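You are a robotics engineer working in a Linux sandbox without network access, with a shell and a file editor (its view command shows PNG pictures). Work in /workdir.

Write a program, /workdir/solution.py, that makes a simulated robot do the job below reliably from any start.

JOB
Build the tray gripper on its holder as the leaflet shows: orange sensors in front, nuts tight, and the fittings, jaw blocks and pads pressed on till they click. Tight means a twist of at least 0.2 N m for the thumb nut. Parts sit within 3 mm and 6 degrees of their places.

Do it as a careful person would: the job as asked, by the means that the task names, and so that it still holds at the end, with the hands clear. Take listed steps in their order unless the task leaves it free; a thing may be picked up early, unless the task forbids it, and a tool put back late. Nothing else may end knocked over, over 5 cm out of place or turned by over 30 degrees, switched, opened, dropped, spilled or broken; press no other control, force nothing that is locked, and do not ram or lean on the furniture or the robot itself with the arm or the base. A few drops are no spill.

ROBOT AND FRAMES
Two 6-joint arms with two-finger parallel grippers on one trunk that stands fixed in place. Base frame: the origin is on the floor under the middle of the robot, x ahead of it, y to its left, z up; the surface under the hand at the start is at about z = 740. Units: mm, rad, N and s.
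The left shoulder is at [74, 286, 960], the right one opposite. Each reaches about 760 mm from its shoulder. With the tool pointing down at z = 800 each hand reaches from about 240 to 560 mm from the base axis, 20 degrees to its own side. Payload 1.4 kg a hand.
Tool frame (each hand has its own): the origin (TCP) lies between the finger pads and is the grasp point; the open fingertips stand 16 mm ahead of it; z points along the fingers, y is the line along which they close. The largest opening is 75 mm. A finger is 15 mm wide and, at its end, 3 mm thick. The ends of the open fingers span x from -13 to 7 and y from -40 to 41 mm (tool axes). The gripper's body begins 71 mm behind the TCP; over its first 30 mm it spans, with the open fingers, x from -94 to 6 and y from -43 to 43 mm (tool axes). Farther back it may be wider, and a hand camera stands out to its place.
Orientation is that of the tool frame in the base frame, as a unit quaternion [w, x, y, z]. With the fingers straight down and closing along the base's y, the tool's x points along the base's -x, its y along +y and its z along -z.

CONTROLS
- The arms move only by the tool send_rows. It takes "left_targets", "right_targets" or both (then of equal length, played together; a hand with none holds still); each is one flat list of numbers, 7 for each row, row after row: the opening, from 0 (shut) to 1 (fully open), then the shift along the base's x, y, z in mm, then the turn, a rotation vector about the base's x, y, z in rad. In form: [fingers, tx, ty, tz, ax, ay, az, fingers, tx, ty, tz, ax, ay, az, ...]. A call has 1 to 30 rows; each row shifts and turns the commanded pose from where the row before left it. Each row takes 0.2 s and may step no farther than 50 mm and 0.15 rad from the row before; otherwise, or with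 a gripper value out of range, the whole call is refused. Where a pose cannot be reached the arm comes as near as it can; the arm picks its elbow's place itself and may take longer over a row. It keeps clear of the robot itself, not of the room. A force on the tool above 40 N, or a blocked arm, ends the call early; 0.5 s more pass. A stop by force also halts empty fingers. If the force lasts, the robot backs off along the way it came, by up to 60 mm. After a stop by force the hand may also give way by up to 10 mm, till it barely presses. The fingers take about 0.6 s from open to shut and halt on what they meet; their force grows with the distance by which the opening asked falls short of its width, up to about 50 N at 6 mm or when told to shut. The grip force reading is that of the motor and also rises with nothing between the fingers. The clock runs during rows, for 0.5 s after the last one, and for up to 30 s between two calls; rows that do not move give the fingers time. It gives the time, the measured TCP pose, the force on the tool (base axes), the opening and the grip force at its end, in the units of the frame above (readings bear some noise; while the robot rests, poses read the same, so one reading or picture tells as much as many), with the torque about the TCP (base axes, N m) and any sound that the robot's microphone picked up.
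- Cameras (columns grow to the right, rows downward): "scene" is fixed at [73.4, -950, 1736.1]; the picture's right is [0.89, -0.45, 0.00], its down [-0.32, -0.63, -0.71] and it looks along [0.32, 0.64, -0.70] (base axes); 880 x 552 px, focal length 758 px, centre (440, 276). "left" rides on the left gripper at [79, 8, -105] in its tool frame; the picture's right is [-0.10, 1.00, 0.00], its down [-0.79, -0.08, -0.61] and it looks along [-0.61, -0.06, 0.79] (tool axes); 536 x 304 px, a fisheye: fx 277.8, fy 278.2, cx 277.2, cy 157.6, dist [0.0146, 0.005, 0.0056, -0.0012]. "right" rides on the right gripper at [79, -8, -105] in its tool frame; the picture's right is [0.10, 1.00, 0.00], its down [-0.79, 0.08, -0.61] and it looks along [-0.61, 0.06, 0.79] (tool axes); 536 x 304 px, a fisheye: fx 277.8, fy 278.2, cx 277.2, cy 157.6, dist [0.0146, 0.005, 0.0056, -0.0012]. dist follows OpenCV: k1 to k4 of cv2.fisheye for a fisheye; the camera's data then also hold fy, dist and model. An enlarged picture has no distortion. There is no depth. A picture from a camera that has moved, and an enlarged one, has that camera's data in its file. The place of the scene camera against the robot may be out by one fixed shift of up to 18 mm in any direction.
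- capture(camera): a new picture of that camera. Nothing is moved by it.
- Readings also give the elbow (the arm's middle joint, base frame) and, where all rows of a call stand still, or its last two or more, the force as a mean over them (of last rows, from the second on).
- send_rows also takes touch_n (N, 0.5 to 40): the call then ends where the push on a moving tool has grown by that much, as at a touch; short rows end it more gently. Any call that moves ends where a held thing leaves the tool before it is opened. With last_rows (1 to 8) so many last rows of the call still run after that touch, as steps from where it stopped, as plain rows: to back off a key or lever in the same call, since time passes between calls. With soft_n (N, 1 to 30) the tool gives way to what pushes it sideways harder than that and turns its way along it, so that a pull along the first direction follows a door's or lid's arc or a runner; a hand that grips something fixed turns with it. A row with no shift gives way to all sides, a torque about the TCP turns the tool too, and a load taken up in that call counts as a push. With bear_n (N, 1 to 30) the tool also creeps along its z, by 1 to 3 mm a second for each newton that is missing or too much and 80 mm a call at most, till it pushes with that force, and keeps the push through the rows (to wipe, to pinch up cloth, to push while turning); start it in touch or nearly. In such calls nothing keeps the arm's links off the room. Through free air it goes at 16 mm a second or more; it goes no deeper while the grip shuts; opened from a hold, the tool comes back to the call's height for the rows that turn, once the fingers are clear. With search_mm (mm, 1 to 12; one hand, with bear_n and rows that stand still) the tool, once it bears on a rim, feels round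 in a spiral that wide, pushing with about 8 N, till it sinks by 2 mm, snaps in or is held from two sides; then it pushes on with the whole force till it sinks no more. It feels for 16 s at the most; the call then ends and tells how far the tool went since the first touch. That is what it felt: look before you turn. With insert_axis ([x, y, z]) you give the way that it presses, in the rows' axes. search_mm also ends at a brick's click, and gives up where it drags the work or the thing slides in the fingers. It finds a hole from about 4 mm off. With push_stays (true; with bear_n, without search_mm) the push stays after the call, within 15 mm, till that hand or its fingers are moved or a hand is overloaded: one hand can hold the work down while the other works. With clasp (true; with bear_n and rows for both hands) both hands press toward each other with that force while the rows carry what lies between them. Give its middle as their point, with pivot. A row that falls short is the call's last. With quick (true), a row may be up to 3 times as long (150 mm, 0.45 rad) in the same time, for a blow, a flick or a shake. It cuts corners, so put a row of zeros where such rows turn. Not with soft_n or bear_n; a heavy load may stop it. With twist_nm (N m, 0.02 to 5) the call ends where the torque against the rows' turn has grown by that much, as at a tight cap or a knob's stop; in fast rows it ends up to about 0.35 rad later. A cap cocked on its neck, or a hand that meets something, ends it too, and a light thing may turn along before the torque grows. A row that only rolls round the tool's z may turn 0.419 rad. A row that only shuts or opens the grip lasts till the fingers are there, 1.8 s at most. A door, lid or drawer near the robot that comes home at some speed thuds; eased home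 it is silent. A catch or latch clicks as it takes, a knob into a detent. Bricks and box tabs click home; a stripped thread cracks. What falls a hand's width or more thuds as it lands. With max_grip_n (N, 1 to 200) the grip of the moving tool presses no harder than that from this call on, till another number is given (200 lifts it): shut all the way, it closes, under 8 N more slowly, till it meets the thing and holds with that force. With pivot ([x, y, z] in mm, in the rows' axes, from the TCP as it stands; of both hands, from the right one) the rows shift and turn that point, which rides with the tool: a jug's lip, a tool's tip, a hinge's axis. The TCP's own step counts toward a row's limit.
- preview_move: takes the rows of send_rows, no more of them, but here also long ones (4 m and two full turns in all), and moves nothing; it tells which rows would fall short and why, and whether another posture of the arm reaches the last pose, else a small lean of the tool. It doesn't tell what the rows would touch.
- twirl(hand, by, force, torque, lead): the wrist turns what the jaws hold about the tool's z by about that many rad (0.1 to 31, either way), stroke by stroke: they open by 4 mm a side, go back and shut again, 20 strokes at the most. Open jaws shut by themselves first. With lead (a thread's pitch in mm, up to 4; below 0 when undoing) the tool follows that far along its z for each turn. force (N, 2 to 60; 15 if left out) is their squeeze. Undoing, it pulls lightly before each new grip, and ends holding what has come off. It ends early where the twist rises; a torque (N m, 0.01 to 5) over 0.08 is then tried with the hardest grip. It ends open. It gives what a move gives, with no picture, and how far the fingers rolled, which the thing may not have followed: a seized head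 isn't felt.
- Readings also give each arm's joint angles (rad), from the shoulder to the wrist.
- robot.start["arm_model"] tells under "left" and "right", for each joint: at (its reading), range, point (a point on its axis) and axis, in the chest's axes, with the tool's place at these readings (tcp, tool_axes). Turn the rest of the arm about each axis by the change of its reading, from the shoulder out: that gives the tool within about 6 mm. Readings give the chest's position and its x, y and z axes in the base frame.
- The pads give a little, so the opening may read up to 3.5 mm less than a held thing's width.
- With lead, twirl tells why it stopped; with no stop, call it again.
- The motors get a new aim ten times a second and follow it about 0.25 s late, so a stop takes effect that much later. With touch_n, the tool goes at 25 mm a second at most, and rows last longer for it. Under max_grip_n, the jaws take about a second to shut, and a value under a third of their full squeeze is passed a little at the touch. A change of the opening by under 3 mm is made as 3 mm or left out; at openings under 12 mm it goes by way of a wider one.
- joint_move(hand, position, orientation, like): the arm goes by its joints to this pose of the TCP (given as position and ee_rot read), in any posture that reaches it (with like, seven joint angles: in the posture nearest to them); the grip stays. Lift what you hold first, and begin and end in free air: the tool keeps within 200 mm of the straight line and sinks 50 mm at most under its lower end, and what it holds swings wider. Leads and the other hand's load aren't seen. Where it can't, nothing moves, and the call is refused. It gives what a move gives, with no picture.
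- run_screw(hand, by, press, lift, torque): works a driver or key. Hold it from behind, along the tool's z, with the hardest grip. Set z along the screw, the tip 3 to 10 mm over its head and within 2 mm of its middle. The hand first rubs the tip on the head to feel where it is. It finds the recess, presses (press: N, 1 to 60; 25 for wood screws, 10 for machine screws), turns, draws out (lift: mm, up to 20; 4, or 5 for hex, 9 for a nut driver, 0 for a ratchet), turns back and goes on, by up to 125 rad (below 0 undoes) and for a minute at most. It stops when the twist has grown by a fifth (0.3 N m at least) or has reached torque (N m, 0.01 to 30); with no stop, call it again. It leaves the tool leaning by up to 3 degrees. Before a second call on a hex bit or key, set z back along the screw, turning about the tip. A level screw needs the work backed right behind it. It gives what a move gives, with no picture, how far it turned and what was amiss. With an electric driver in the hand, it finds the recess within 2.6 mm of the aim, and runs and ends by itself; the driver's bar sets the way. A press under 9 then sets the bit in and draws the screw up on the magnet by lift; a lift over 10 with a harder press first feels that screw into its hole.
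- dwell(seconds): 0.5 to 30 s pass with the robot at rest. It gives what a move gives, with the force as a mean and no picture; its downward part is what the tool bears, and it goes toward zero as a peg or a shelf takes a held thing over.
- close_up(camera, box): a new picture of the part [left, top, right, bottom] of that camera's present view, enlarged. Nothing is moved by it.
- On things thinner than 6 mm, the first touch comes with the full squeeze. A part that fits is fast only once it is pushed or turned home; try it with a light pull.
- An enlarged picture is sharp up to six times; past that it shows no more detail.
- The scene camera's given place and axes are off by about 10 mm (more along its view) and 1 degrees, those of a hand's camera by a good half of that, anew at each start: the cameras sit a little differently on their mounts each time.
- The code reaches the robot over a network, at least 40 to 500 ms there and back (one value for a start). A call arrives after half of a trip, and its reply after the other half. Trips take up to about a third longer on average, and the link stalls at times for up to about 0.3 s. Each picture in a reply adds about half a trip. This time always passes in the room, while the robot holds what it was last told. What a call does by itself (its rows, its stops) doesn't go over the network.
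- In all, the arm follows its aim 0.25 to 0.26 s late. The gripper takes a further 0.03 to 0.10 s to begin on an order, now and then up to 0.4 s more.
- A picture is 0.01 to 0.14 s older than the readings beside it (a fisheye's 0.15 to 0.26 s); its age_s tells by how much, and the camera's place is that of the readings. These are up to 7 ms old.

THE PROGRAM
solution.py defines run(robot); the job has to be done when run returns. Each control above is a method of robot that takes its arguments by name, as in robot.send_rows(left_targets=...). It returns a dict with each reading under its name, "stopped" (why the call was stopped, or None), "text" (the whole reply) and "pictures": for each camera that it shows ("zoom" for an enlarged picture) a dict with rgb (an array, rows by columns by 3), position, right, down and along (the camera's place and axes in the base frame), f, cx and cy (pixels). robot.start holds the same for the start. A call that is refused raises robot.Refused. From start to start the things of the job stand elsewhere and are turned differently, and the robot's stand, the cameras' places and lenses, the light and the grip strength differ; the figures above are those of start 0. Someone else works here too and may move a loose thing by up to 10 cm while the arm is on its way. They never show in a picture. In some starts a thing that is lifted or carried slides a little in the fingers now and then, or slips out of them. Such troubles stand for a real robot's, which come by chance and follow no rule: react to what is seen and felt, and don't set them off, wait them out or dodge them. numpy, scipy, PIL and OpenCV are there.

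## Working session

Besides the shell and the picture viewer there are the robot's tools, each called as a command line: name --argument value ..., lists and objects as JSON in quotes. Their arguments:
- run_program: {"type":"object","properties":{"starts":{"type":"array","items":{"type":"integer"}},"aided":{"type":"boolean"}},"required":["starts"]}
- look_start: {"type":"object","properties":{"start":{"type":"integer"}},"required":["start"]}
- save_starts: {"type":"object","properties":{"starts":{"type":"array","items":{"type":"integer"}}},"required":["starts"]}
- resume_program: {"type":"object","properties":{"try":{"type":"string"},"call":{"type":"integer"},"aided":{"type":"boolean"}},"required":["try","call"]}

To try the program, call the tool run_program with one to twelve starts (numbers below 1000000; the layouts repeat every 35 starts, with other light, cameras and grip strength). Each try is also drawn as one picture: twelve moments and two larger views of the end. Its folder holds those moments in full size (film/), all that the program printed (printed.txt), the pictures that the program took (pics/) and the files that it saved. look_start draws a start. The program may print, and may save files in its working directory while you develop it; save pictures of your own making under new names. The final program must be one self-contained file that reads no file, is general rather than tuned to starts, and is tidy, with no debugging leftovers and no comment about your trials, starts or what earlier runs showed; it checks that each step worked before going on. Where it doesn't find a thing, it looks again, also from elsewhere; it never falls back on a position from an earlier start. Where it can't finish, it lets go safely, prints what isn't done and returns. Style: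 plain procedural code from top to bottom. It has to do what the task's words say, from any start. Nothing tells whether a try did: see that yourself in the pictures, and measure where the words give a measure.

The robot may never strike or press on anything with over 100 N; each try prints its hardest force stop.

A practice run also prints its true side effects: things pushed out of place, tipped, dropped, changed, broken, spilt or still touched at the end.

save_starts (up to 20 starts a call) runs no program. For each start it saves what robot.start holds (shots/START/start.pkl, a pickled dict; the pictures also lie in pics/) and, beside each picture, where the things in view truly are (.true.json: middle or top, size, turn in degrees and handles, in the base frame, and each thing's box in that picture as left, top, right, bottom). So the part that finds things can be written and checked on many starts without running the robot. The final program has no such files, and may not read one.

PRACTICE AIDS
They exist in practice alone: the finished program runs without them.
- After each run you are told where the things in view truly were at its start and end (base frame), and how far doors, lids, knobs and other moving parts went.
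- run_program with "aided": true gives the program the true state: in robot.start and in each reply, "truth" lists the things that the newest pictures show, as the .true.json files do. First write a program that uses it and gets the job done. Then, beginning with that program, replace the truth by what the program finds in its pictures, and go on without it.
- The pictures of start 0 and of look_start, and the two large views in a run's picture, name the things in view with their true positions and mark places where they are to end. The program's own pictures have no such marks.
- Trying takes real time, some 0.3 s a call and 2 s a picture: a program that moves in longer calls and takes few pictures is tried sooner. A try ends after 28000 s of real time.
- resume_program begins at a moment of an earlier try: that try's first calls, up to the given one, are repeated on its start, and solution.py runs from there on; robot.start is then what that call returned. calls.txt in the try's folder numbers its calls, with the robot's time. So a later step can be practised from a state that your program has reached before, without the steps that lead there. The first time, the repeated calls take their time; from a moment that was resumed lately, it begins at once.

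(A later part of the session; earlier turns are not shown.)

```bash
cd /workdir; cat src/60_plan.py src/70_motion.py
```

```text
# ---------------------------------------------------------------------------------- keeping clear

def finger_at(z, column):
    return np.interp(z, FINGER[::-1, 0], FINGER[::-1, column])


def hand_balls(hand):
    """Balls that fill a gripper: x, y, z, radius, and the side to which they move as it opens."""
    balls = [(x, y, -76, 15, 0) for x in (-85, -59, -32, -6) for y in (-33, -11, 11, 33)]
    balls += [(-44, 0, -110, 33, 0), (-44, 0, -140, 33, 0), (89, 8 if hand == "left" else -8, -119, 16, 0)]
    balls += [(x, 0, -119, 10, 0) for x in (0, 22, 44, 66)]
    for z in (14.8, 11.5, 7.5, 2.5, -3, -10, -18, -27, -37, -50):
        r, back = finger_at(z, 2) / 2, finger_at(z, 1)
        for x in np.linspace(back + r, 6 - r, int((6 - back - 2 * r) / (2.5 + 1.5 * r)) + 2):
            balls += [(x, side * r, z, r, side) for side in (-1, 1)]
    return np.array(balls, float)


BALLS = {hand: hand_balls(hand) for hand in HANDS}


def balls_at(hand, T, gap):
    """The centres and radii of a gripper's balls; the farther from the tips, the more room they are given."""
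    balls = BALLS[hand]
    centres = balls[:, :3] + np.multiply.outer(np.multiply.outer(gap, balls[:, 4] / 2), Y)
    return apply(T, centres), balls[:, 3] + .03 * length(balls[:, :3] - 16 * Z).clip(10, 120) - .3


def arm_balls(hand, q):
    joints = skeleton(hand, q)[1]
    elbow, cuff, wrist = (joints[..., i, None, :] for i in (2, 3, 4))
    return np.concatenate([elbow + (cuff - elbow) * np.linspace(0, 1, 6)[:, None], wrist], axis=-2), np.r_[np.full(6, 50.), 46.]


def distance_to(body, points):
    """A lower bound for how far points, in a shape's frame, are from it."""
    best = np.inf
    for planes, (low, high) in zip(body["planes"], body["boxes"]):
        boxed = length(np.maximum(0, np.maximum(low - points, points - high)))
        depth = depth_outside(planes, points)
        best = np.minimum(best, np.where(boxed > 0, np.maximum(depth, boxed), depth))
    return best


def clearance(centres, radii, obstacles, enough):
    """For each set of balls, how far it keeps from the table and the obstacles, up to enough."""
    points, radii = centres.reshape(-1, 3), np.broadcast_to(radii, centres.shape[:-1]).ravel()
    room = np.minimum(points[:, 2] - radii - TABLE, enough)
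    x, y, floor, reach = points[:, 0].copy(), points[:, 1].copy(), points[:, 2] - radii - enough, radii + enough
    for body, T in obstacles:
        corners = apply(T, body["corners"])
        low, high = corners.min(0), corners.max(0)
        near = np.flatnonzero((floor < high[2]) & (np.abs(y - (low[1] + high[1]) / 2) < reach + (high[1] - low[1]) / 2))
        near = near[np.abs(x[near] - (low[0] + high[0]) / 2) < reach[near] + (high[0] - low[0]) / 2]
        if len(near):
            room[near] = np.minimum(room[near], distance_to(body, apply(inverse(T), points[near])) - radii[near])
    return room.reshape(centres.shape[:-1]).min(-1)


def robot_clearance(hand, T, gap, obstacles, enough, load=None):
    """How far an arm with its tool at the frames T keeps from the obstacles; load: points that ride on the tool."""
    sets = [balls_at(hand, T, gap), arm_balls(hand, joints_for(hand, T)[0])]
    sets += [] if load is None else [(apply(T, load), np.zeros(len(load)))]
    return clearance(np.concatenate([s[0] for s in sets], axis=-2), np.concatenate([s[1] for s in sets]), obstacles, enough)


def bias_of(arm, read=None):
    """By how much an arm's joints truly stand off their readings."""
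    read = arm["read"] if read is None else read
    return joints_for(arm["name"], locate_hand(arm, read)[0])[0] - joints_for(arm["name"], read)[0]


def load_points(arm):
    if arm["holds"] is None:
        return None
    body = SHAPES[arm["holds"]["kind"]]
    return apply(relation(arm["holds"], arm)[0], np.vstack([body["corners"][::3], body["edges"][::4, :3]]))


def shortest_route(costs):
    """The cheapest chain of stops from stop 0 to stop 1, or None."""
    best, before = costs[0].copy(), np.zeros(len(costs), int)
    for _ in range(4):
        through = best[:, None] + costs
        before = np.where(through.min(0) < best - 1e-9, through.argmin(0), before)
        best = np.minimum(best, through.min(0))
    route = [1]
    while route[0]:
        route.insert(0, before[route[0]])
    return route if np.isfinite(best[1]) else None


def find_path(arm, goal, gap):
    """Joint values that lead an arm's tool to the frame goal and keep clear, or None."""
    hand, load = arm["name"], load_points(arm)
    obstacles, ends = bodies(but=[arm["holds"]]), np.array([pose(arm), goal])
    inward = unit((BASE[hand] - ends[:, :3, 3]) * [1, 1, 0])
    stops = [shift(up * Z + back * way) @ T for T, way in zip(ends, inward) for up in (0, 40, 90, 160) for back in (0, 70, 150) if up or back]
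    stops += [shift(up * Z) @ T @ shift(-45 * Z) for T in ends for up in (0, 50)]
    q_ends, (q, margin) = joints_for(hand, ends)[0], joints_for(hand, np.array(stops), bias_of(arm))
    high = [np.r_[e[0], upper, 1.4, wrist, e[4] / 2, e[5]] for e in q_ends for upper, wrist in ((0, 1.1), (.25, .5))]
    q = np.vstack([q_ends, q[margin > 0], high])
    tips = skeleton(hand, q)[0][:, :3, 3]
    tight = robot_clearance(hand, ends, gap, obstacles, 14, load) - 1
    for ample, growth in ((13, .2), (8, .05), (3, 0)):
        costs, checked = np.maximum(length(tips[:, None] - tips) / 300, np.abs(q[:, None] - q).max(-1) * .9) + .15, set()
        while (route := shortest_route(costs)) and len(checked) < 240:
            legs = [leg for leg in zip(route, route[1:]) if leg not in checked]
            if not legs:
                return q[route]
            for i, j in legs:
                T = skeleton(hand, np.linspace(q[i], q[j], int(costs[i, j] * 30) + 2))[0]
                needed = np.minimum(ample, (tight + growth * length(T[:, None, :3, 3] - tips[:2])).min(1))
                if (robot_clearance(hand, T, gap, obstacles, 14, load) < needed).any():
                    costs[i, j] = costs[j, i] = np.inf
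                checked |= {(i, j), (j, i)}
    return None


# ---------------------------------------------------------------------------------- choosing grips

BACK_OFF = 42.  # how far the open hand backs off a part along the fingers


def grips_of(kind):
    """The ways to hold a part: tool frames in the part's frame, the widths and the costs."""
    if kind in world["grips"]:
        return world["grips"][kind]
    body, facts, found = SHAPES[kind], KINDS[kind], []
    for point, axis, width, halves, cost in facts["pinches"]:
        grid = np.meshgrid(*(np.linspace(-h, h, int(2 * h) + 1) for h in halves))
        pinched = np.stack(grid, axis=-1).reshape(-1, 3) + point
        for y in (axis,) if facts["sides"] > 2 else (axis, -axis):
            z = X if axis[2] else -Z
            for R in turn(np.outer(np.arange(40) * 9 * DEG, y)) @ np.c_[np.cross(y, z), y, z]:
                for depth in (2, 8, 12.5, 16.5):
                    T = frame(R, point - depth * R[:, 2])
                    u, _, w = apply(inverse(T), pinched).T
                    touching = pinched[(u < 5.6) & (u > finger_at(w, 1) + .4) & (w < 15.6) & (w > -16)]
                    hold = np.sqrt(12 * touching.var(0).sum()) if len(touching) > 2 else 0
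                    if hold > 3:
                        lever = length((touching.mean(0) - body["middle"]) * (1 - np.abs(axis)))
                        found.append((T, width, cost + (14 + 4 * facts["mass"] * lever) / hold))
    frames, widths, costs = (np.array(column) for column in zip(*found))
    centres, _ = balls_at("left", frames, widths + 1.5)
    radii = BALLS["left"][:, 3] + 5 * (BALLS["left"][:, 4] == 0)
    fine = (distance_to(body, centres) - radii).min(1) > 0
    world["grips"][kind] = {"frames": frames[fine], "widths": widths[fine], "costs": costs[fine]}
    return world["grips"][kind]


def opening_for(width):
    return np.minimum(width + 10., 75.)


def spins_of(kind, seated=False):
    sides = ROUND if seated and kind == "nut" else KINDS[kind]["sides"]
    return about(Z, np.arange(sides) * 2 * np.pi / sides)


def posture_costs(hand, tools, way_out, bias, slack=0.):
    """What it costs to work with the tool at these frames, apart from obstacles; infinite out of reach."""
    margin = joints_for(hand, tools, bias)[1] + .04 * slack
    near = margin > 0
    for T in (tools[near] @ shift(-BACK_OFF * Z), shift(way_out) @ tools[near]):
        margin[near] = np.minimum(margin[near], joints_for(hand, T, bias)[1] + .02 + .04 * slack)
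    view = np.arcsin(tools[..., 2, :3] @ unit(np.array([79., 0., -105.])))
    costs = ((view - 46 * DEG) / (30 * DEG)) ** 2 + 2 * tools[..., 2, 1] ** 2 + .1 / (np.maximum(margin, 0) + .03)
    return np.where(margin > .025, costs, np.inf)


def tool_costs(hand, tools, gaps, way_out, obstacles, slack=0.):
    """What it costs to take or leave a part with the tool at these frames; infinite where the arm cannot.
    A slack of 1 gives up the safety margins."""
    cost = posture_costs(hand, tools, way_out, bias_of(world[hand]), slack)
    gaps = np.broadcast_to(gaps, cost.shape)
    for before, after, needed in ((0 * Z, 0 * Z, 1.), (0 * Z, -BACK_OFF * Z, 4.), (way_out, 0 * Z, 2.), (0 * Z, -.4 * BACK_OFF * Z, 1.5)):
        near = np.isfinite(cost)
        if near.any():
            room = robot_clearance(hand, shift(before) @ tools[near] @ shift(after), gaps[near], obstacles, 8) - needed + 1.3 * slack
            cost[near] += np.where(room > 0, .5 / (np.abs(room) + .3), np.inf)
    return cost


def station_costs(thing, T, way_out, seated=False):
    """The cost of taking or leaving a part at the frame T, by arm, grip and spin of the part."""
    grips, obstacles = grips_of(thing["kind"]), bodies(but=[thing])
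    tools = T @ spins_of(thing["kind"], seated) @ grips["frames"][:, None]
    return np.array([tool_costs(hand, tools, opening_for(grips["widths"])[:, None], way_out, obstacles) for hand in HANDS])


def way_out_of(thing):
    """The shift that frees a part from where it is."""
    if thing["on"] is None:
        return 30 * Z
    return pose(thing)[:3, 2] * (KINDS[thing["kind"]]["travel"] + 12)


def free_spots(thing):
    """Open places on the table, spread over its near part."""
    grid = np.stack(np.meshgrid(np.arange(290, 561, 18.), np.arange(-396, 397, 18.), [TABLE + 5]), axis=-1).reshape(-1, 3)
    room = np.min([distance_to(body, apply(inverse(T), grid)) for body, T in bodies(but=[thing])], axis=0)
    room = np.minimum(room - SHAPES[thing["kind"]]["radius"], 70)
    cells = (grid[:, 0] > 420) * 100 + np.round(grid[:, 1] / 150)
    best = [np.flatnonzero(cells == c)[room[cells == c].argmax()] for c in np.unique(cells)]
    return [grid[i, :2] for i in best if room[i] > 14]


def layovers(thing):
    """Frames in which a part may be set down on its way, with rough costs by arm and grip."""
    kind, grips, spots = thing["kind"], grips_of(thing["kind"]), free_spots(thing)
    frames, costs = [], []
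    for rest, price in KINDS[kind]["layovers"]:
        upright_round = KINDS[kind]["sides"] > 2 and abs(rest[2, 2]) > .9
        places = np.array([resting(kind, about(Z, yaw * DEG) @ rest, *spot) for spot in spots
                           for yaw in range(0, 1 if upright_round else 360, 20)])
        tools = spins_of(kind)[:None if KINDS[kind]["sides"] > 2 else 1] @ grips["frames"][:, None]
        gaps = np.broadcast_to(opening_for(grips["widths"])[:, None], tools.shape[:2])
        room = clearance(*balls_at("left", places[0] @ tools, gaps), [], 8) - 1
        cost = np.full((len(places), 2) + room.shape, np.inf, np.float32)
        for i, hand in enumerate(HANDS):
            postures = posture_costs(hand, places[:, None] @ tools[room > 0], 30 * Z, bias_of(world[hand]))
            cost[:, i][:, room > 0] = postures + .5 / (room[room > 0] + .3) + price / 2
        frames.append(places)
        costs.append(cost.min(-1))
    return np.concatenate(frames), np.concatenate(costs), np.repeat([p for _, p in KINDS[kind]["layovers"]], [len(f) for f in frames])


def plan(thing, seat, at_seat, shunned):
    """The next leg of a part's way to its seat: cost, arm, grip, where it goes and whether that is the seat."""
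    kind, grips, leg = thing["kind"], grips_of(thing["kind"]), 5.
    start = station_costs(thing, pose(thing), way_out_of(thing))
    taking = start.min(-1) + grips["costs"] + shunned
    onward, stop = at_seat.min(-1), np.full(taking.shape, -1)
    exact = {}
    if (taking + onward).min() > taking.min() + onward.min() + leg + 2:
        frames, rough, prices = layovers(thing)
        for _ in range(14):
            onward, stop, routes = at_seat.min(-1), np.full(taking.shape, -1), []
            for _ in range(3):
                leaving = (rough + (onward + grips["costs"])).reshape(len(frames), -1)
                routes.append((stop, leaving.argmin(1)))
                through = rough + (leaving.min(1) + leg)[:, None, None]
                stop = np.where(through.min(0) < onward, through.argmin(0), stop)
                onward = np.minimum(onward, through.min(0))
            unsure, i = [], stop.flat[(taking + onward).argmin()]
            for earlier, choices in routes[::-1]:
                if i >= 0:
                    unsure += [i] * (i not in exact)
                    i = earlier.flat[choices[i]]
            for i in unsure:
                exact[i] = station_costs(thing, frames[i], 30 * Z)
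                rough[i] = exact[i].min(-1) + prices[i] / 2
            if not unsure:
                break
        onward[(stop >= 0) & ~np.isin(stop, list(exact))] = np.inf
    h, g = np.unravel_index((taking + onward).argmin(), taking.shape)
    if not np.isfinite(taking[h, g] + onward[h, g]):
        return None
    i, spin = stop[h, g], spins_of(kind)[start[h, g].argmin()]
    target = seat @ spins_of(kind, True)[at_seat[h, g].argmin()] if i < 0 else frames[i] @ spins_of(kind)[exact[i][h, g].argmin()]
    return {"cost": taking[h, g] + onward[h, g], "arm": world[HANDS[h]], "choice": (h, g), "spin": spin, "grip": grips["frames"][g],
            "width": grips["widths"][g], "target": target, "final": i < 0}


# ---------------------------------------------------------------------------------- moving

def tool_reading(reply, hand):
    w, x, y, z = reply[hand + "_ee_rot"]
    return frame(Rotation.from_quat([x, y, z, w]).as_matrix(), reply[hand + "_position"])


def listen(reply):
    world["clicks"] += any(sound in str(reply.get("heard", "")) for sound in ("snap", "click"))


def note(reply):
    """Takes over the readings of a reply."""
    for hand in HANDS:
        arm = world[hand]
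        arm.update(read=tool_reading(reply, hand), gap=reply[hand + "_finger_gap"], force=np.array(reply[hand + "_force"]))
        if arm["holds"] and arm["gap"] < arm["width"] - 5:
            arm["holds"].update(known=False, on=None)
            arm["holds"] = None
    listen(reply)


def send(arm, frames=(), rest=1, shut=(), **options):
    """Sends the tool through frames, given as it would read them, with the fingers shut in those rows. Gives the last reply."""
    hand, frames = arm["name"], np.array([arm["read"], *frames])
    steps = [np.r_[b[:3, 3] - a[:3, 3], turn_vector(b[:3, :3] @ a[:3, :3].T)] for a, b in zip(frames, frames[1:])]
    rows = [[arm["opening"] * (i not in shut), *map(float, step)] for i, step in enumerate(steps + [np.zeros(6)] * rest)]
    for i in range(0, len(rows), 30):
        reply = world["robot"].send_rows(**{hand + "_targets": sum(rows[i:i + 30], [])}, **options)
        note(reply)
        if reply["stopped"]:
            break
    q = joints_for(hand, frames if len(frames) > 1 and not reply["stopped"] else np.array([frames[0], arm["read"]]))[0]
    for change in np.diff(q, axis=0):
        arm["lag"] = np.clip(arm["lag"] + change / .0016, -1, 1)
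    shake(arm, np.abs(q[-1] - q[0]).max(), .02)
    return reply


def set_jaws(arm, gap):
    arm["opening"] = float(gap) / 75
    return send(arm)


def glide(arm, goal, pace=14., **options):
    """Moves the tool straight to a frame, by that many mm a row."""
    start, end = arm["read"], reading_for(arm, goal)
    way, spin = end[:3, 3] - start[:3, 3], turn_vector(end[:3, :3] @ start[:3, :3].T)
    count = int(max(length(way) / pace, length(spin) / .08)) + 1
    shares = np.arange(1., count + 1)[:, None] / count
    return send(arm, frame(turn(shares * spin) @ start[:3, :3], start[:3, 3] + shares * way), **options)


def miss(arm, goal, point=16 * Z):
    """How far a point of the tool is from where it would be with the tool at goal, and the angle between the two."""
    T = pose(arm)
    return length(apply(T, point) - apply(goal, point)), length(turn_vector(T[:3, :3].T @ goal[:3, :3]))


def creep(arm, goal, within, point=16 * Z):
    """Glides to a frame, and corrects once more if the joints' friction leaves the tool off it."""
    for _ in range(2):
        distance, angle = miss(arm, goal, point)
        if distance < within and angle < within * DEG:
            break
        share = 1 - .25 * (distance < 2)
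        if glide(arm, pose(arm) @ twist(share * untwist(inverse(pose(arm)) @ goal)))["stopped"]:
            break


def push(arm, way, force, pace=3.):
    """Moves the tool by up to way, until it meets that force. Tells whether it did."""
    start, count = arm["read"], int(length(way) / pace) + 1
    if send(arm, shift(np.outer(np.arange(1, count + 1) / count, way)) @ start, 0, touch_n=force)["stopped"]:
        return True
    beyond = start[:3, 3] + way - arm["read"][:3, 3]
    if length(beyond) > 2.5:
        send(arm, shift(np.outer([-.5, -1], beyond)) @ arm["read"], 0)
    return False


def follow(arm, path):
    """Goes along true joint values, more slowly round their corners."""
    hand, q = arm["name"], [path[0]]
    for a, b in zip(path, path[1:]):
        T = skeleton(hand, np.linspace(a, b, 41))[0]
        turns = length(turn_vector(T[1:, :3, :3] @ np.swapaxes(T[:-1, :3, :3], 1, 2)))
        way = np.r_[0, np.cumsum(np.maximum(length(np.diff(T[:, :3, 3], axis=0)) / 44, turns / .13))]
        spent = np.r_[0, np.cumsum(np.diff(way) / np.minimum(.4 + .6 * np.minimum(way[1:], way[-1] - way[:-1]), 1))]
        q += list(np.linspace(a, b, 41)[0] + np.outer(
            np.interp(np.linspace(0, spent[-1], int(spent[-1]) + 2)[1:], spent, np.linspace(0, 1, 41)), b - a))
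    biases = np.linspace(bias_of(arm), bias_of(arm, reading_for(arm, skeleton(hand, path[-1])[0])), len(q))
    return not send(arm, skeleton(hand, np.array(q) - biases)[0][1:], rest=2)["stopped"]


def travel(arm, goal, gap=None):
    """Takes the tool to a frame on a free way, with the other arm parked. Opens empty fingers to gap on the way."""
    other = other_arm(arm)
    if not other["parked"] and goal is not None:
        travel(other, None)
    arm["parked"] = goal is None
    goal = skeleton(arm["name"], PARKED[arm["name"]])[0] if goal is None else goal
    load = arm["holds"]
    if gap is not None:
        arm["opening"] = float(gap) / 75
    for _ in range(2):
        path = find_path(arm, goal, max(arm["gap"], gap or 0))
        if path is None or arm["holds"] is not load:
            return False
        if follow(arm, path) and miss(arm, goal)[0] < 6:
            return arm["holds"] is load
    return False


# ---------------------------------------------------------------------------------- looking

def snap(arm, pixels=None, least=45):
    """A picture of an arm's camera: the whole view, or a close-up that takes in these pixels of it."""
    robot, hand = world["robot"], arm["name"]
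    world["pictures"] += 1
    if pixels is None:
        reply = robot.capture(camera=hand)
    else:
        size = arm["lens"]["size"]
        low, high = np.clip(pixels.min(0), 0, size), np.clip(pixels.max(0), 0, size)
        half = int(np.clip((high - low).max() / 2 + 8, least, size[1] / 2))
        centre = np.clip((low + high) / 2, half, size - half).astype(int)
        reply = robot.close_up(camera=hand, box=np.r_[centre - half, centre + half].tolist())
    listen(reply)
    return read_picture(arm, reply["pictures"][hand if pixels is None else "zoom"])


def look_at(arm, points, but=(), least=70):
    """A close-up of points in the base frame, with the bearings that it gives taken in."""
    pic = snap(arm, project(arm["lens"], apply(inverse(pose(arm["camera"])), points)), least)
    observe_fingers(pic)
    take_bearings(pic, but)
    return pic


def corners_of(thing):
    return apply(pose(thing), SHAPES[thing["kind"]]["corners"])


def missing():
    """The kinds of which some thing's place is not known, those that are easily told first."""
    return [kind for kind in KINDS if any(t["kind"] == kind and not t["known"] for t in world["things"])]


def inspect(arm, pic):
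    """Recognises the fixtures in a whole view, and loose parts in close-ups of the spots that are left."""
    observe_fingers(pic)
    take_bearings(pic)
    free = recognise(pic, [kind for kind in missing() if kind in FIXTURES])
    eye = pose(arm["camera"])[:3, 3]
    for pixels, _ in blobs(pic, (free > 1) & (pic["colours"][0][..., GREEN] == 0))[:14]:
        distance = length(table_points(pic, pixels).mean(0) - eye)
        if not missing() or distance > 480 or (free[tuple(pixels.astype(int).T[::-1])] > 0).mean() < .4:
            continue
        close = snap(arm, pixels, int(np.clip(18000 / distance, 45, 70)))
        take_bearings(close)
        recognise(close, missing())
        free = open_pixels(pic)


def viewpoints():
    """Tool frames, high over the table, from which the cameras see all of it."""
    rows = ((270, 990, 0), (400, 975, 12), (500, 955, 28))
    order = ((0, 170), (0, 420), (1, 420), (1, 170), (2, 170), (2, 420))
    return [(world[hand], shift((rows[i][0], side * y, rows[i][1])) @ about(Y, (180 - rows[i][2]) * DEG))
            for hand, side in (("right", -1), ("left", 1)) for i, y in order]


def survey():
    """Looks over the table until the place of every thing is known."""
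    for arm, T in viewpoints():
        if missing() and travel(arm, T, 75):
            inspect(arm, snap(arm))
```

```bash
cd /workdir; cat src/80_work.py src/90_run.py
```

```text
# ---------------------------------------------------------------------------------- taking and leaving parts

def still_there(pic, thing):
    """Takes in a close look at a part that is about to be gripped; forgets its place if it has gone."""
    if observe(pic, thing, [play(thing, (4, 4, 1), 4) if thing["on"] is None else play(thing, 1, 1.5)]):
        return True
    if thing["on"] is None:
        thing["known"] = False
        recognise(pic, [thing["kind"]])
    return False


def hold(arm, thing, leg):
    """Takes in that the fingers have shut on a part, which centres it and squares it to their faces."""
    attach(thing, arm, leg["spin"])
    A = adjoint(leg["grip"])
    loosen(thing, A @ spread(np.zeros(3), (.25, 2, .25), (2.5, .6, 2.5)) @ A.T)
    B = adjoint(inverse(leg["grip"]))
    correct_relation(thing, arm, inverse(leg["grip"]), B.T @ np.diag([0, .15 ** -2, 0, (.3 * DEG) ** -2, 0, (.3 * DEG) ** -2]) @ B)
    arm.update(holds=thing, width=leg["width"])


def back_off(arm):
    glide(arm, pose(arm) @ shift(-BACK_OFF * Z), rest=2)


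def take(thing, leg):
    """Grips a part as planned and lifts it free. Tells whether the hand holds it."""
    arm, opening = leg["arm"], opening_for(leg["width"])
    planned = pose(thing) @ leg["spin"] @ leg["grip"]
    if not travel(arm, planned @ shift(-BACK_OFF * Z), opening):
        return False
    pic = look_at(arm, np.vstack([corners_of(thing), pose(arm)[:3, 3]]), [thing])
    if not still_there(pic, thing) or thing["on"] is None and turn_over(pic, thing):
        return False
    tool = pose(thing) @ leg["spin"] @ leg["grip"]
    if length(tool[:3, 3] - planned[:3, 3]) > 2.5:
        if not np.isfinite(tool_costs(arm["name"], tool[None], opening, way_out_of(thing), bodies(but=[thing]), .5)[0]):
            return False
        glide(arm, tool @ shift(-.8 * BACK_OFF * Z))
    if (glide(arm, tool @ shift(-2 * Z), 10)["stopped"]
            or not still_there(look_at(arm, np.vstack([corners_of(thing), pose(arm)[:3, 3]]), [thing]), thing)):
        back_off(arm)
        return False
    creep(arm, pose(thing) @ leg["spin"] @ leg["grip"], .8)
    way_out = way_out_of(thing)
    set_jaws(arm, 0)
    if not -4.5 < arm["gap"] - leg["width"] < 1.5:
        set_jaws(arm, opening)
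        back_off(arm)
        return False
    hold(arm, thing, leg)
    glide(arm, shift(way_out) @ pose(arm), 10, rest=0)
    return arm["holds"] is thing and check_load(arm, pose(arm)[:3, 3], arm)


def let_go(arm, on=None):
    """Opens the fingers, and backs off the part that they held."""
    thing, arm["holds"] = arm["holds"], None
    attach(thing, on)
    set_jaws(arm, opening_for(arm["width"]))
    back_off(arm)


def tool_for(arm, T):
    """The tool frames that bring the held part to T."""
    return T @ inverse(relation(arm["holds"], arm)[0])


def leaving_costs(arm, places, way_out):
    """What it costs to leave the held part, as it now sits in the fingers, at these frames."""
    return tool_costs(arm["name"], tool_for(arm, places), opening_for(arm["width"]), way_out, bodies(but=[arm["holds"]]), 1.)


def slips(arm):
    """The covariances of a short slide of the held part between the fingers, and of a long one downward."""
    A, down = adjoint(inverse(relation(arm["holds"], arm)[0])), np.r_[pose(arm)[2, :3] * [1, 0, 1], 0, 0, 0]
    short = spread(np.zeros(3), (2.5, .1, 2.5), (.3, 6, .3))
    return [A @ covariance @ A.T for covariance in (short, 2 * short + 100 * np.outer(down, down))]


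def check_load(arm, points, viewer, trusted=False):
    """Lets an arm's camera look at the held part and at these points near it. Tells whether the part showed."""
    thing = arm["holds"]
    if thing is None:
        return False
    pic = look_at(viewer, np.vstack([corners_of(thing), corners_of(thing) - 10 * Z, points]), least=70 if viewer is arm else 45)
    loosen(thing, slips(arm)[0] / 150)
    return observe(pic, thing, [] if trusted else slips(arm))


def set_down(arm, target):
    """Sets the held part down on the table at that frame. Tells whether it did."""
    thing = arm["holds"]
    if not (travel(arm, tool_for(arm, shift(30 * Z) @ target)) or arm["holds"] and travel(arm, tool_for(arm, shift(20 * Z) @ target))):
        return False
    check_load(arm, target[:3, 3], arm)
    if not np.isfinite(leaving_costs(arm, target[None], 20 * Z)[0]):
        return False
    glide(arm, tool_for(arm, shift(4 * Z) @ target), 10, rest=0)
    if arm["holds"]:
        push(arm, -9 * Z, 4, 2.5)
    if arm["holds"] is None:
        return False
    let_go(arm)
    put(thing, None, resting(thing["kind"], target, *middle(thing)[:2]), np.eye(6))
    put(thing, None, pose(thing), play(thing, (2, 2, .3), (.3, .3, 2)))
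    return True


def put_away(arm):
    """Sets the held part down wherever it can. Tells whether the hand is empty."""
    thing = arm["holds"]
    kind, spots = thing["kind"], free_spots(thing)
    ways = KINDS[kind]["layovers"] + [(rest, 12) for rest in KINDS[kind]["rests"]]
    places = np.array([resting(kind, about(Z, yaw * DEG) @ rest, *spot) for rest, _ in ways for spot in spots for yaw in range(0, 360, 30)])
    spins = spins_of(kind)[::2 if KINDS[kind]["sides"] > 2 else 1]
    prices = np.repeat([price for _, price in ways], len(places) // len(ways) * len(spins)) + 0.
    places = (places[:, None] @ spins).reshape(-1, 4, 4)
    for _ in range(4):
        costs = leaving_costs(arm, places, 30 * Z) + prices
        best = costs.argmin()
        if not np.isfinite(costs[best]) or set_down(arm, places[best]) or arm["holds"] is None:
            break
        prices += 4 * (length(places[:, :2, 3] - places[best, :2, 3]) < 60)
    return arm["holds"] is None


# ---------------------------------------------------------------------------------- putting parts in

def seat_of(step):
    return pose(step["on"]) @ step["seat"]


def way_to(step, beyond=12.):
    """The shift from a seat to where a part is clear of it by that much."""
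    return seat_of(step)[:3, 2] * (KINDS[step["kind"]]["travel"] + beyond)


def height_over(step, thing):
    """How far a part still has to go into its seat."""
    return (inverse(seat_of(step)) @ pose(thing))[2, 3]


def bring(arm, step):
    """Takes the held part to its seat and looks at both from two sides. Gives the spin that it is to go in with, or None."""
    spins, depth = spins_of(step["kind"], True), KINDS[step["kind"]]["travel"]
    for _ in range(3):
        if arm["holds"] is None:
            return None
        turned = length(turn_vector((inverse(pose(arm["holds"])) @ seat_of(step) @ spins)[:, :3, :3]))
        costs = leaving_costs(arm, seat_of(step) @ spins, way_to(step)) + .3 * turned
        if not np.isfinite(costs.min()):
            return None
        place = seat_of(step) @ spins[costs.argmin()]
        beyond = next((b for b in (26, 19) if np.isfinite(leaving_costs(arm, place[None], way_to(step, b))[0])), 12)
        there = travel(arm, tool_for(arm, shift(way_to(step, beyond)) @ place))
        mouth = apply(seat_of(step), np.array([[-12, -12, depth], [12, 12, depth]]))
        seen = check_load(arm, mouth, arm)
        if (there and (check_load(arm, mouth, other_arm(arm), seen) or seen)
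                and np.isfinite(leaving_costs(arm, (seat_of(step) @ spins[costs.argmin()])[None], way_to(step))[0])):
            return spins[costs.argmin()]
    return None


def aim(arm, step, spin):
    """Sets the held part right before the mouth of its seat."""
    thing, depth = arm["holds"], KINDS[step["kind"]]["travel"]
    if height_over(step, thing) < depth + 14 or miss(arm, tool_for(arm, seat_of(step) @ shift(height_over(step, thing) * Z) @ spin))[0] > 4:
        glide(arm, tool_for(arm, shift(way_to(step, 10)) @ seat_of(step) @ spin))
    if arm["holds"]:
        glide(arm, tool_for(arm, shift(way_to(step, 3.5)) @ seat_of(step) @ spin))
        look_at(arm, np.vstack([corners_of(thing), apply(seat_of(step), np.array([[-12, -12, depth], [12, 12, depth]]))]))
    if arm["holds"]:
        creep(arm, tool_for(arm, shift(way_to(step, 2)) @ seat_of(step) @ spin), .6)


def push_in(arm, step, force):
    """Pushes the held part along its seat's axis. Gives how far it still has to go."""
    thing = arm["holds"]
    if thing is None:
        return np.inf
    push(arm, -seat_of(step)[:3, 2] * (height_over(step, thing) + 4 + 1.2 * force), force, 3 if force < 10 else 4.5)
    shake(arm, 0, force / 20)
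    return height_over(step, thing)


def feel(arm, step):
    """Lets the hand feel round for the way in."""
    send(arm, rest=2, bear_n=9, search_mm=4, insert_axis=(-seat_of(step)[:3, 2]).tolist())


def enter(arm, step):
    """Lowers the held part into its seat as far as it goes lightly. Tells whether it got there."""
    facts = KINDS[step["kind"]]
    deep_enough = facts.get("resists", 0) + 1.8
    height = push_in(arm, step, 5)
    for _ in range(3):
        if deep_enough < height < facts["travel"] - 2 and arm["holds"]:
            height = push_in(arm, step, 9)
        if height > deep_enough and arm["holds"]:
            feel(arm, step)
            before, height = height, push_in(arm, step, 5)
            if height > before - 2:
                break
    return height < deep_enough and arm["holds"] is not None


def look_at_seat(arm, thing, step, doubt):
    """Looks at a part that is on its seat, with the other camera too if need be. Tells whether it showed."""
    doubt = without_spin(step["kind"], doubt)
    return any(observe(look_at(viewer, corners_of(thing), [thing], 70 if viewer is arm else 45), thing, [doubt])
               for viewer in (arm, other_arm(arm)))


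def seated(arm, thing, step, spin):
    """Looks whether a part that was let go sits as deep as it should."""
    depth = np.clip(height_over(step, thing), 0, KINDS[step["kind"]].get("thread", 0))
    sigma = spread(np.zeros(3), (.25, .25, .5), KINDS[step["kind"]].get("play", (1, 1, .6)))
    put(thing, step["on"], step["seat"] @ shift(depth * Z) @ spin, without_spin(step["kind"], sigma))
    if not look_at_seat(arm, thing, step, spread(np.zeros(3), (.8, .8, 4), 3)):
        thing.update(known=False, on=None)
    return thing["known"] and height_over(step, thing) < depth + 1.6


def nut_strokes(thing, step):
    """The best arm to turn a nut with, and the tool's frames in the seat's from the start to the end of a stroke."""
    grips, costs = grips_of("nut"), station_costs(thing, seat_of(step), 8 * Z, True)
    totals = np.cumsum([np.roll(costs, k, axis=-1) for k in range(14)], axis=0)
    counts = np.arange(14)[:, None, None, None]
    costs = totals / (counts + 1) + grips["costs"][:, None] + 50 / (counts + 1e-3)
    count, hand, grip, first = np.unravel_index(costs[2:].argmin(), costs[2:].shape)
    if not np.isfinite(costs[2:].min()):
        return None, None
    angles = (first - np.linspace(0, count + 2, 2 * count + 5)) * 15 * DEG
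    return world[HANDS[hand]], about(Z, angles) @ grips["frames"][grip]


def nut_readings(arm, step, tools, height):
    return [reading_for(arm, seat_of(step) @ shift(height * Z) @ T) for T in tools]


def run_down(arm, step, tools, height, press):
    """Turns a nut down by quick strokes, by up to two turns and not all the way."""
    gain = (len(tools) - 1) * 7.5 / 360 * PITCH
    tools = tools[np.linspace(0, len(tools) - 1, (len(tools) + 1) // 3 + 1).round().astype(int)]
    for _ in range(int(np.clip(height - .4, gain, 2.2 * PITCH) / gain + 1e-6)):
        turning = [arm["read"]] + nut_readings(arm, step, tools[1:], height - press)
        height -= gain
        send(arm, turning + turning[-1:] * 2 + nut_readings(arm, step, tools[-2::-1], height), shut=range(len(turning) + 1), quick=True)


def twist_home(arm, step, tools, height):
    """Turns a nut on by slow strokes. Tells whether it resisted twice in a row."""
    opening, stops = arm["opening"] * 75, 0
    for _ in range(int(100 / len(tools)) + 2):
        set_jaws(arm, 0)
        stopped = send(arm, nut_readings(arm, step, tools[1::1], height), twist_nm=.3 + .1 * (stops > 0))["stopped"]
        stops = stops + 1 if stopped and "torque" in stopped else 0
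        set_jaws(arm, opening)
        here = np.argmin([miss(arm, seat_of(step) @ T)[1] for T in tools])
        height = max(height - here * 7.5 / 360 * PITCH, 0)
        send(arm, nut_readings(arm, step, [*tools[here:0:-2], tools[0]], height), quick=True)
        if stops == 2:
            return True
    return False


def tighten(thing, step):
    """Screws down a nut that is on its stud. Tells whether it is tight."""
    arm, tools = nut_strokes(thing, step)
    if arm is None or not travel(arm, seat_of(step) @ shift(height_over(step, thing) * Z) @ tools[0] @ shift(-BACK_OFF * Z), 39):
        return False
    before, tight = np.inf, False
    for _ in range(10):
        loosen(thing, spread(np.zeros(3), (.1, .1, 1), (.2, .2, 15)))
        if not look_at_seat(arm, thing, step, spread(np.zeros(3), (.3, .3, 3), 1)):
            break
        height = height_over(step, thing)
        if tight and height < .7:
            back_off(arm)
            return True
        creep(arm, seat_of(step) @ shift(height * Z) @ tools[0], 1.5)
        if height > 1:
            run_down(arm, step, tools, height, 2 * (height > 4 and not .3 < before - height < 4))
        tight, before = height <= 1 and twist_home(arm, step, tools, height), height
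    back_off(arm)
    return False


def press_home(arm, step):
    """Presses the held part on, ever harder, till it clicks."""
    for force in (12, 17, 22, 27):
        if world["clicks"] == step["clicks"] and arm["holds"]:
            push_in(arm, step, force)


def press_on_top(thing, step):
    """Presses a part that is on its seat home with the shut fingertips, till it clicks."""
    top = SHAPES[step["kind"]]["high"][2]
    tools = np.array([shift(top * Z) @ about(Z, yaw * DEG) @ about(Y, (180 - tilt) * DEG) @ shift(-16 * Z - 6 * np.sign(tilt) * X * (abs(tilt) > 5))
                      for yaw in range(0, 360, 15) for tilt in range(-36, 55, 9)])
    tools = shift((pose(thing)[:3, 3] - seat_of(step)[:3, 3]) + 3 * seat_of(step)[:3, 2]) @ seat_of(step) @ tools
    costs = np.array([tool_costs(hand, tools, 0., 10 * Z, bodies(but=[thing])) + 6 * (1 + tools[:, 2, 2]) for hand in HANDS])
    hand, best = np.unravel_index(costs.argmin(), costs.shape)
    arm, tool = world[HANDS[hand]], inverse(pose(thing)) @ tools[best]
    if not np.isfinite(costs.min()) or not travel(arm, shift(14 * Z) @ tools[best], 0):
        return
    observe(look_at(arm, corners_of(thing), [thing]), thing)
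    creep(arm, pose(thing) @ tool, 1.)
    for force in (16, 23, 30):
        if world["clicks"] == step["clicks"]:
            push(arm, -seat_of(step)[:3, 2] * (10 + 1.2 * force), force, 4.5)
    glide(arm, shift(30 * Z) @ pose(thing) @ tool, rest=2)
    seated(arm, thing, step, np.eye(4))


def install(arm, step):
    """Puts the held part into its seat. Tells whether it was left there."""
    thing = arm["holds"]
    for _ in range(3):
        spin = bring(arm, step)
        if spin is None:
            return False
        aim(arm, step, spin)
        step["clicks"] = world["clicks"]
        if enter(arm, step):
            break
        if arm["holds"]:
            glide(arm, shift(way_to(step, 14 - height_over(step, thing))) @ pose(arm), 8)
    else:
        return False
    if step["kind"] in CLICKING:
        press_home(arm, step)
    if arm["holds"] is None:
        return False
    let_go(arm, step["on"])
    deep = seated(arm, thing, step, spin)
    if thing["known"] and step["kind"] != "nut":
        attach(thing, step["on"], inverse(spin))
    return deep or thing["known"] and step["kind"] in CLICKING and height_over(step, thing) < KINDS[step["kind"]]["travel"] - 2


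def make_fast(thing, step):
    """Tightens a nut, or presses on a part that has not yet clicked. Tells whether the part is fast."""
    if step["kind"] == "nut":
        return tighten(thing, step) or thing["known"] and tighten(thing, step)
    for _ in range(2):
        if step["kind"] in CLICKING and world["clicks"] == step["clicks"] and thing["known"]:
            press_on_top(thing, step)
    return step["kind"] not in CLICKING or world["clicks"] > step["clicks"]


# ---------------------------------------------------------------------------------- the job

def begin(robot):
    """Sets up the estimate from the first readings and pictures."""
    world.clear()
    world.update(robot=robot, x=np.zeros(0), P=np.zeros((0, 0)), random=np.random.default_rng(0), pictures=0, clicks=0, grips={})
    for hand in HANDS:
        world[hand] = {"kind": "hand", "name": hand, "at": new_errors(ARM_MEAN, np.diag(ARM_SIGMA ** 2)), "holds": None,
                       "lag": np.zeros(6), "green": np.array([-.25, -.16, 4.6]), "opening": 1., "parked": False}
    note(robot.start)
    for hand in HANDS:
        arm, data = world[hand], robot.start["pictures"][hand]
        arm.update(camera=new_thing("camera"), lens=lens_of(data))
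        put(arm["camera"], arm, inverse(arm["read"]) @ camera_frame(data), spread(np.zeros(3), 5, .6))
    world["things"] = [new_thing(kind) for kind in FIXTURES + tuple(step[0] for step in STEPS)]
    world["steps"] = [{"kind": kind, "place": place, "under": under, "part": None} for kind, place, under in STEPS]
    for hand in HANDS:
        pic = read_picture(world[hand], robot.start["pictures"][hand])
        observe_fingers(pic)
        take_bearings(pic)
        recognise(pic, FIXTURES)


def fit_part(step):
    """Brings a part to its seat, and tries again in other ways after a mishap. Tells whether it sits there."""
    kind, grips = step["kind"], grips_of(step["kind"])
    shunned = np.zeros((2, len(grips["frames"])))
    for _ in range(10):
        if kind in missing():
            survey()
        parts = [t for t in things(kind) if not t["done"]]
        at_seat = station_costs(parts[0], seat_of(step), way_to(step), True) if parts else None
        legs = [(leg, t) for t in parts if (leg := plan(t, seat_of(step), at_seat, shunned))]
        if not legs:
            return False
        leg, thing = min(legs, key=lambda pair: pair[0]["cost"])
        arm = leg["arm"]
        worked = take(thing, leg) and (install(arm, step) if leg["final"] else set_down(arm, leg["target"]))
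        if worked and leg["final"] and make_fast(thing, step):
            step["part"], thing["done"] = thing, True
            return True
        if arm["holds"] and not put_away(arm):
            return False
        if not worked:
            shunned[HANDS.index(arm["name"])] += 1.5 * (grips["frames"][:, :3, 2] @ leg["grip"][:3, 2] > .97)
    return False


def build():
    """Goes through the leaflet's steps. Gives those that are not done."""
    survey()
    for step in world["steps"]:
        if step["part"] is None:
            below = [s for s in world["steps"] if s["kind"] == step["under"]]
            under = min(below, key=lambda s: length(s["place"][:3, 3] - step["place"][:3, 3]), default=None)
            step["on"] = under["part"] if under else things("holder")[0]
            step["seat"] = inverse(under["place"]) @ step["place"] if under else step["place"]
            if not fit_part(step):
                break


def run(robot):
    begin(robot)
    build()
```

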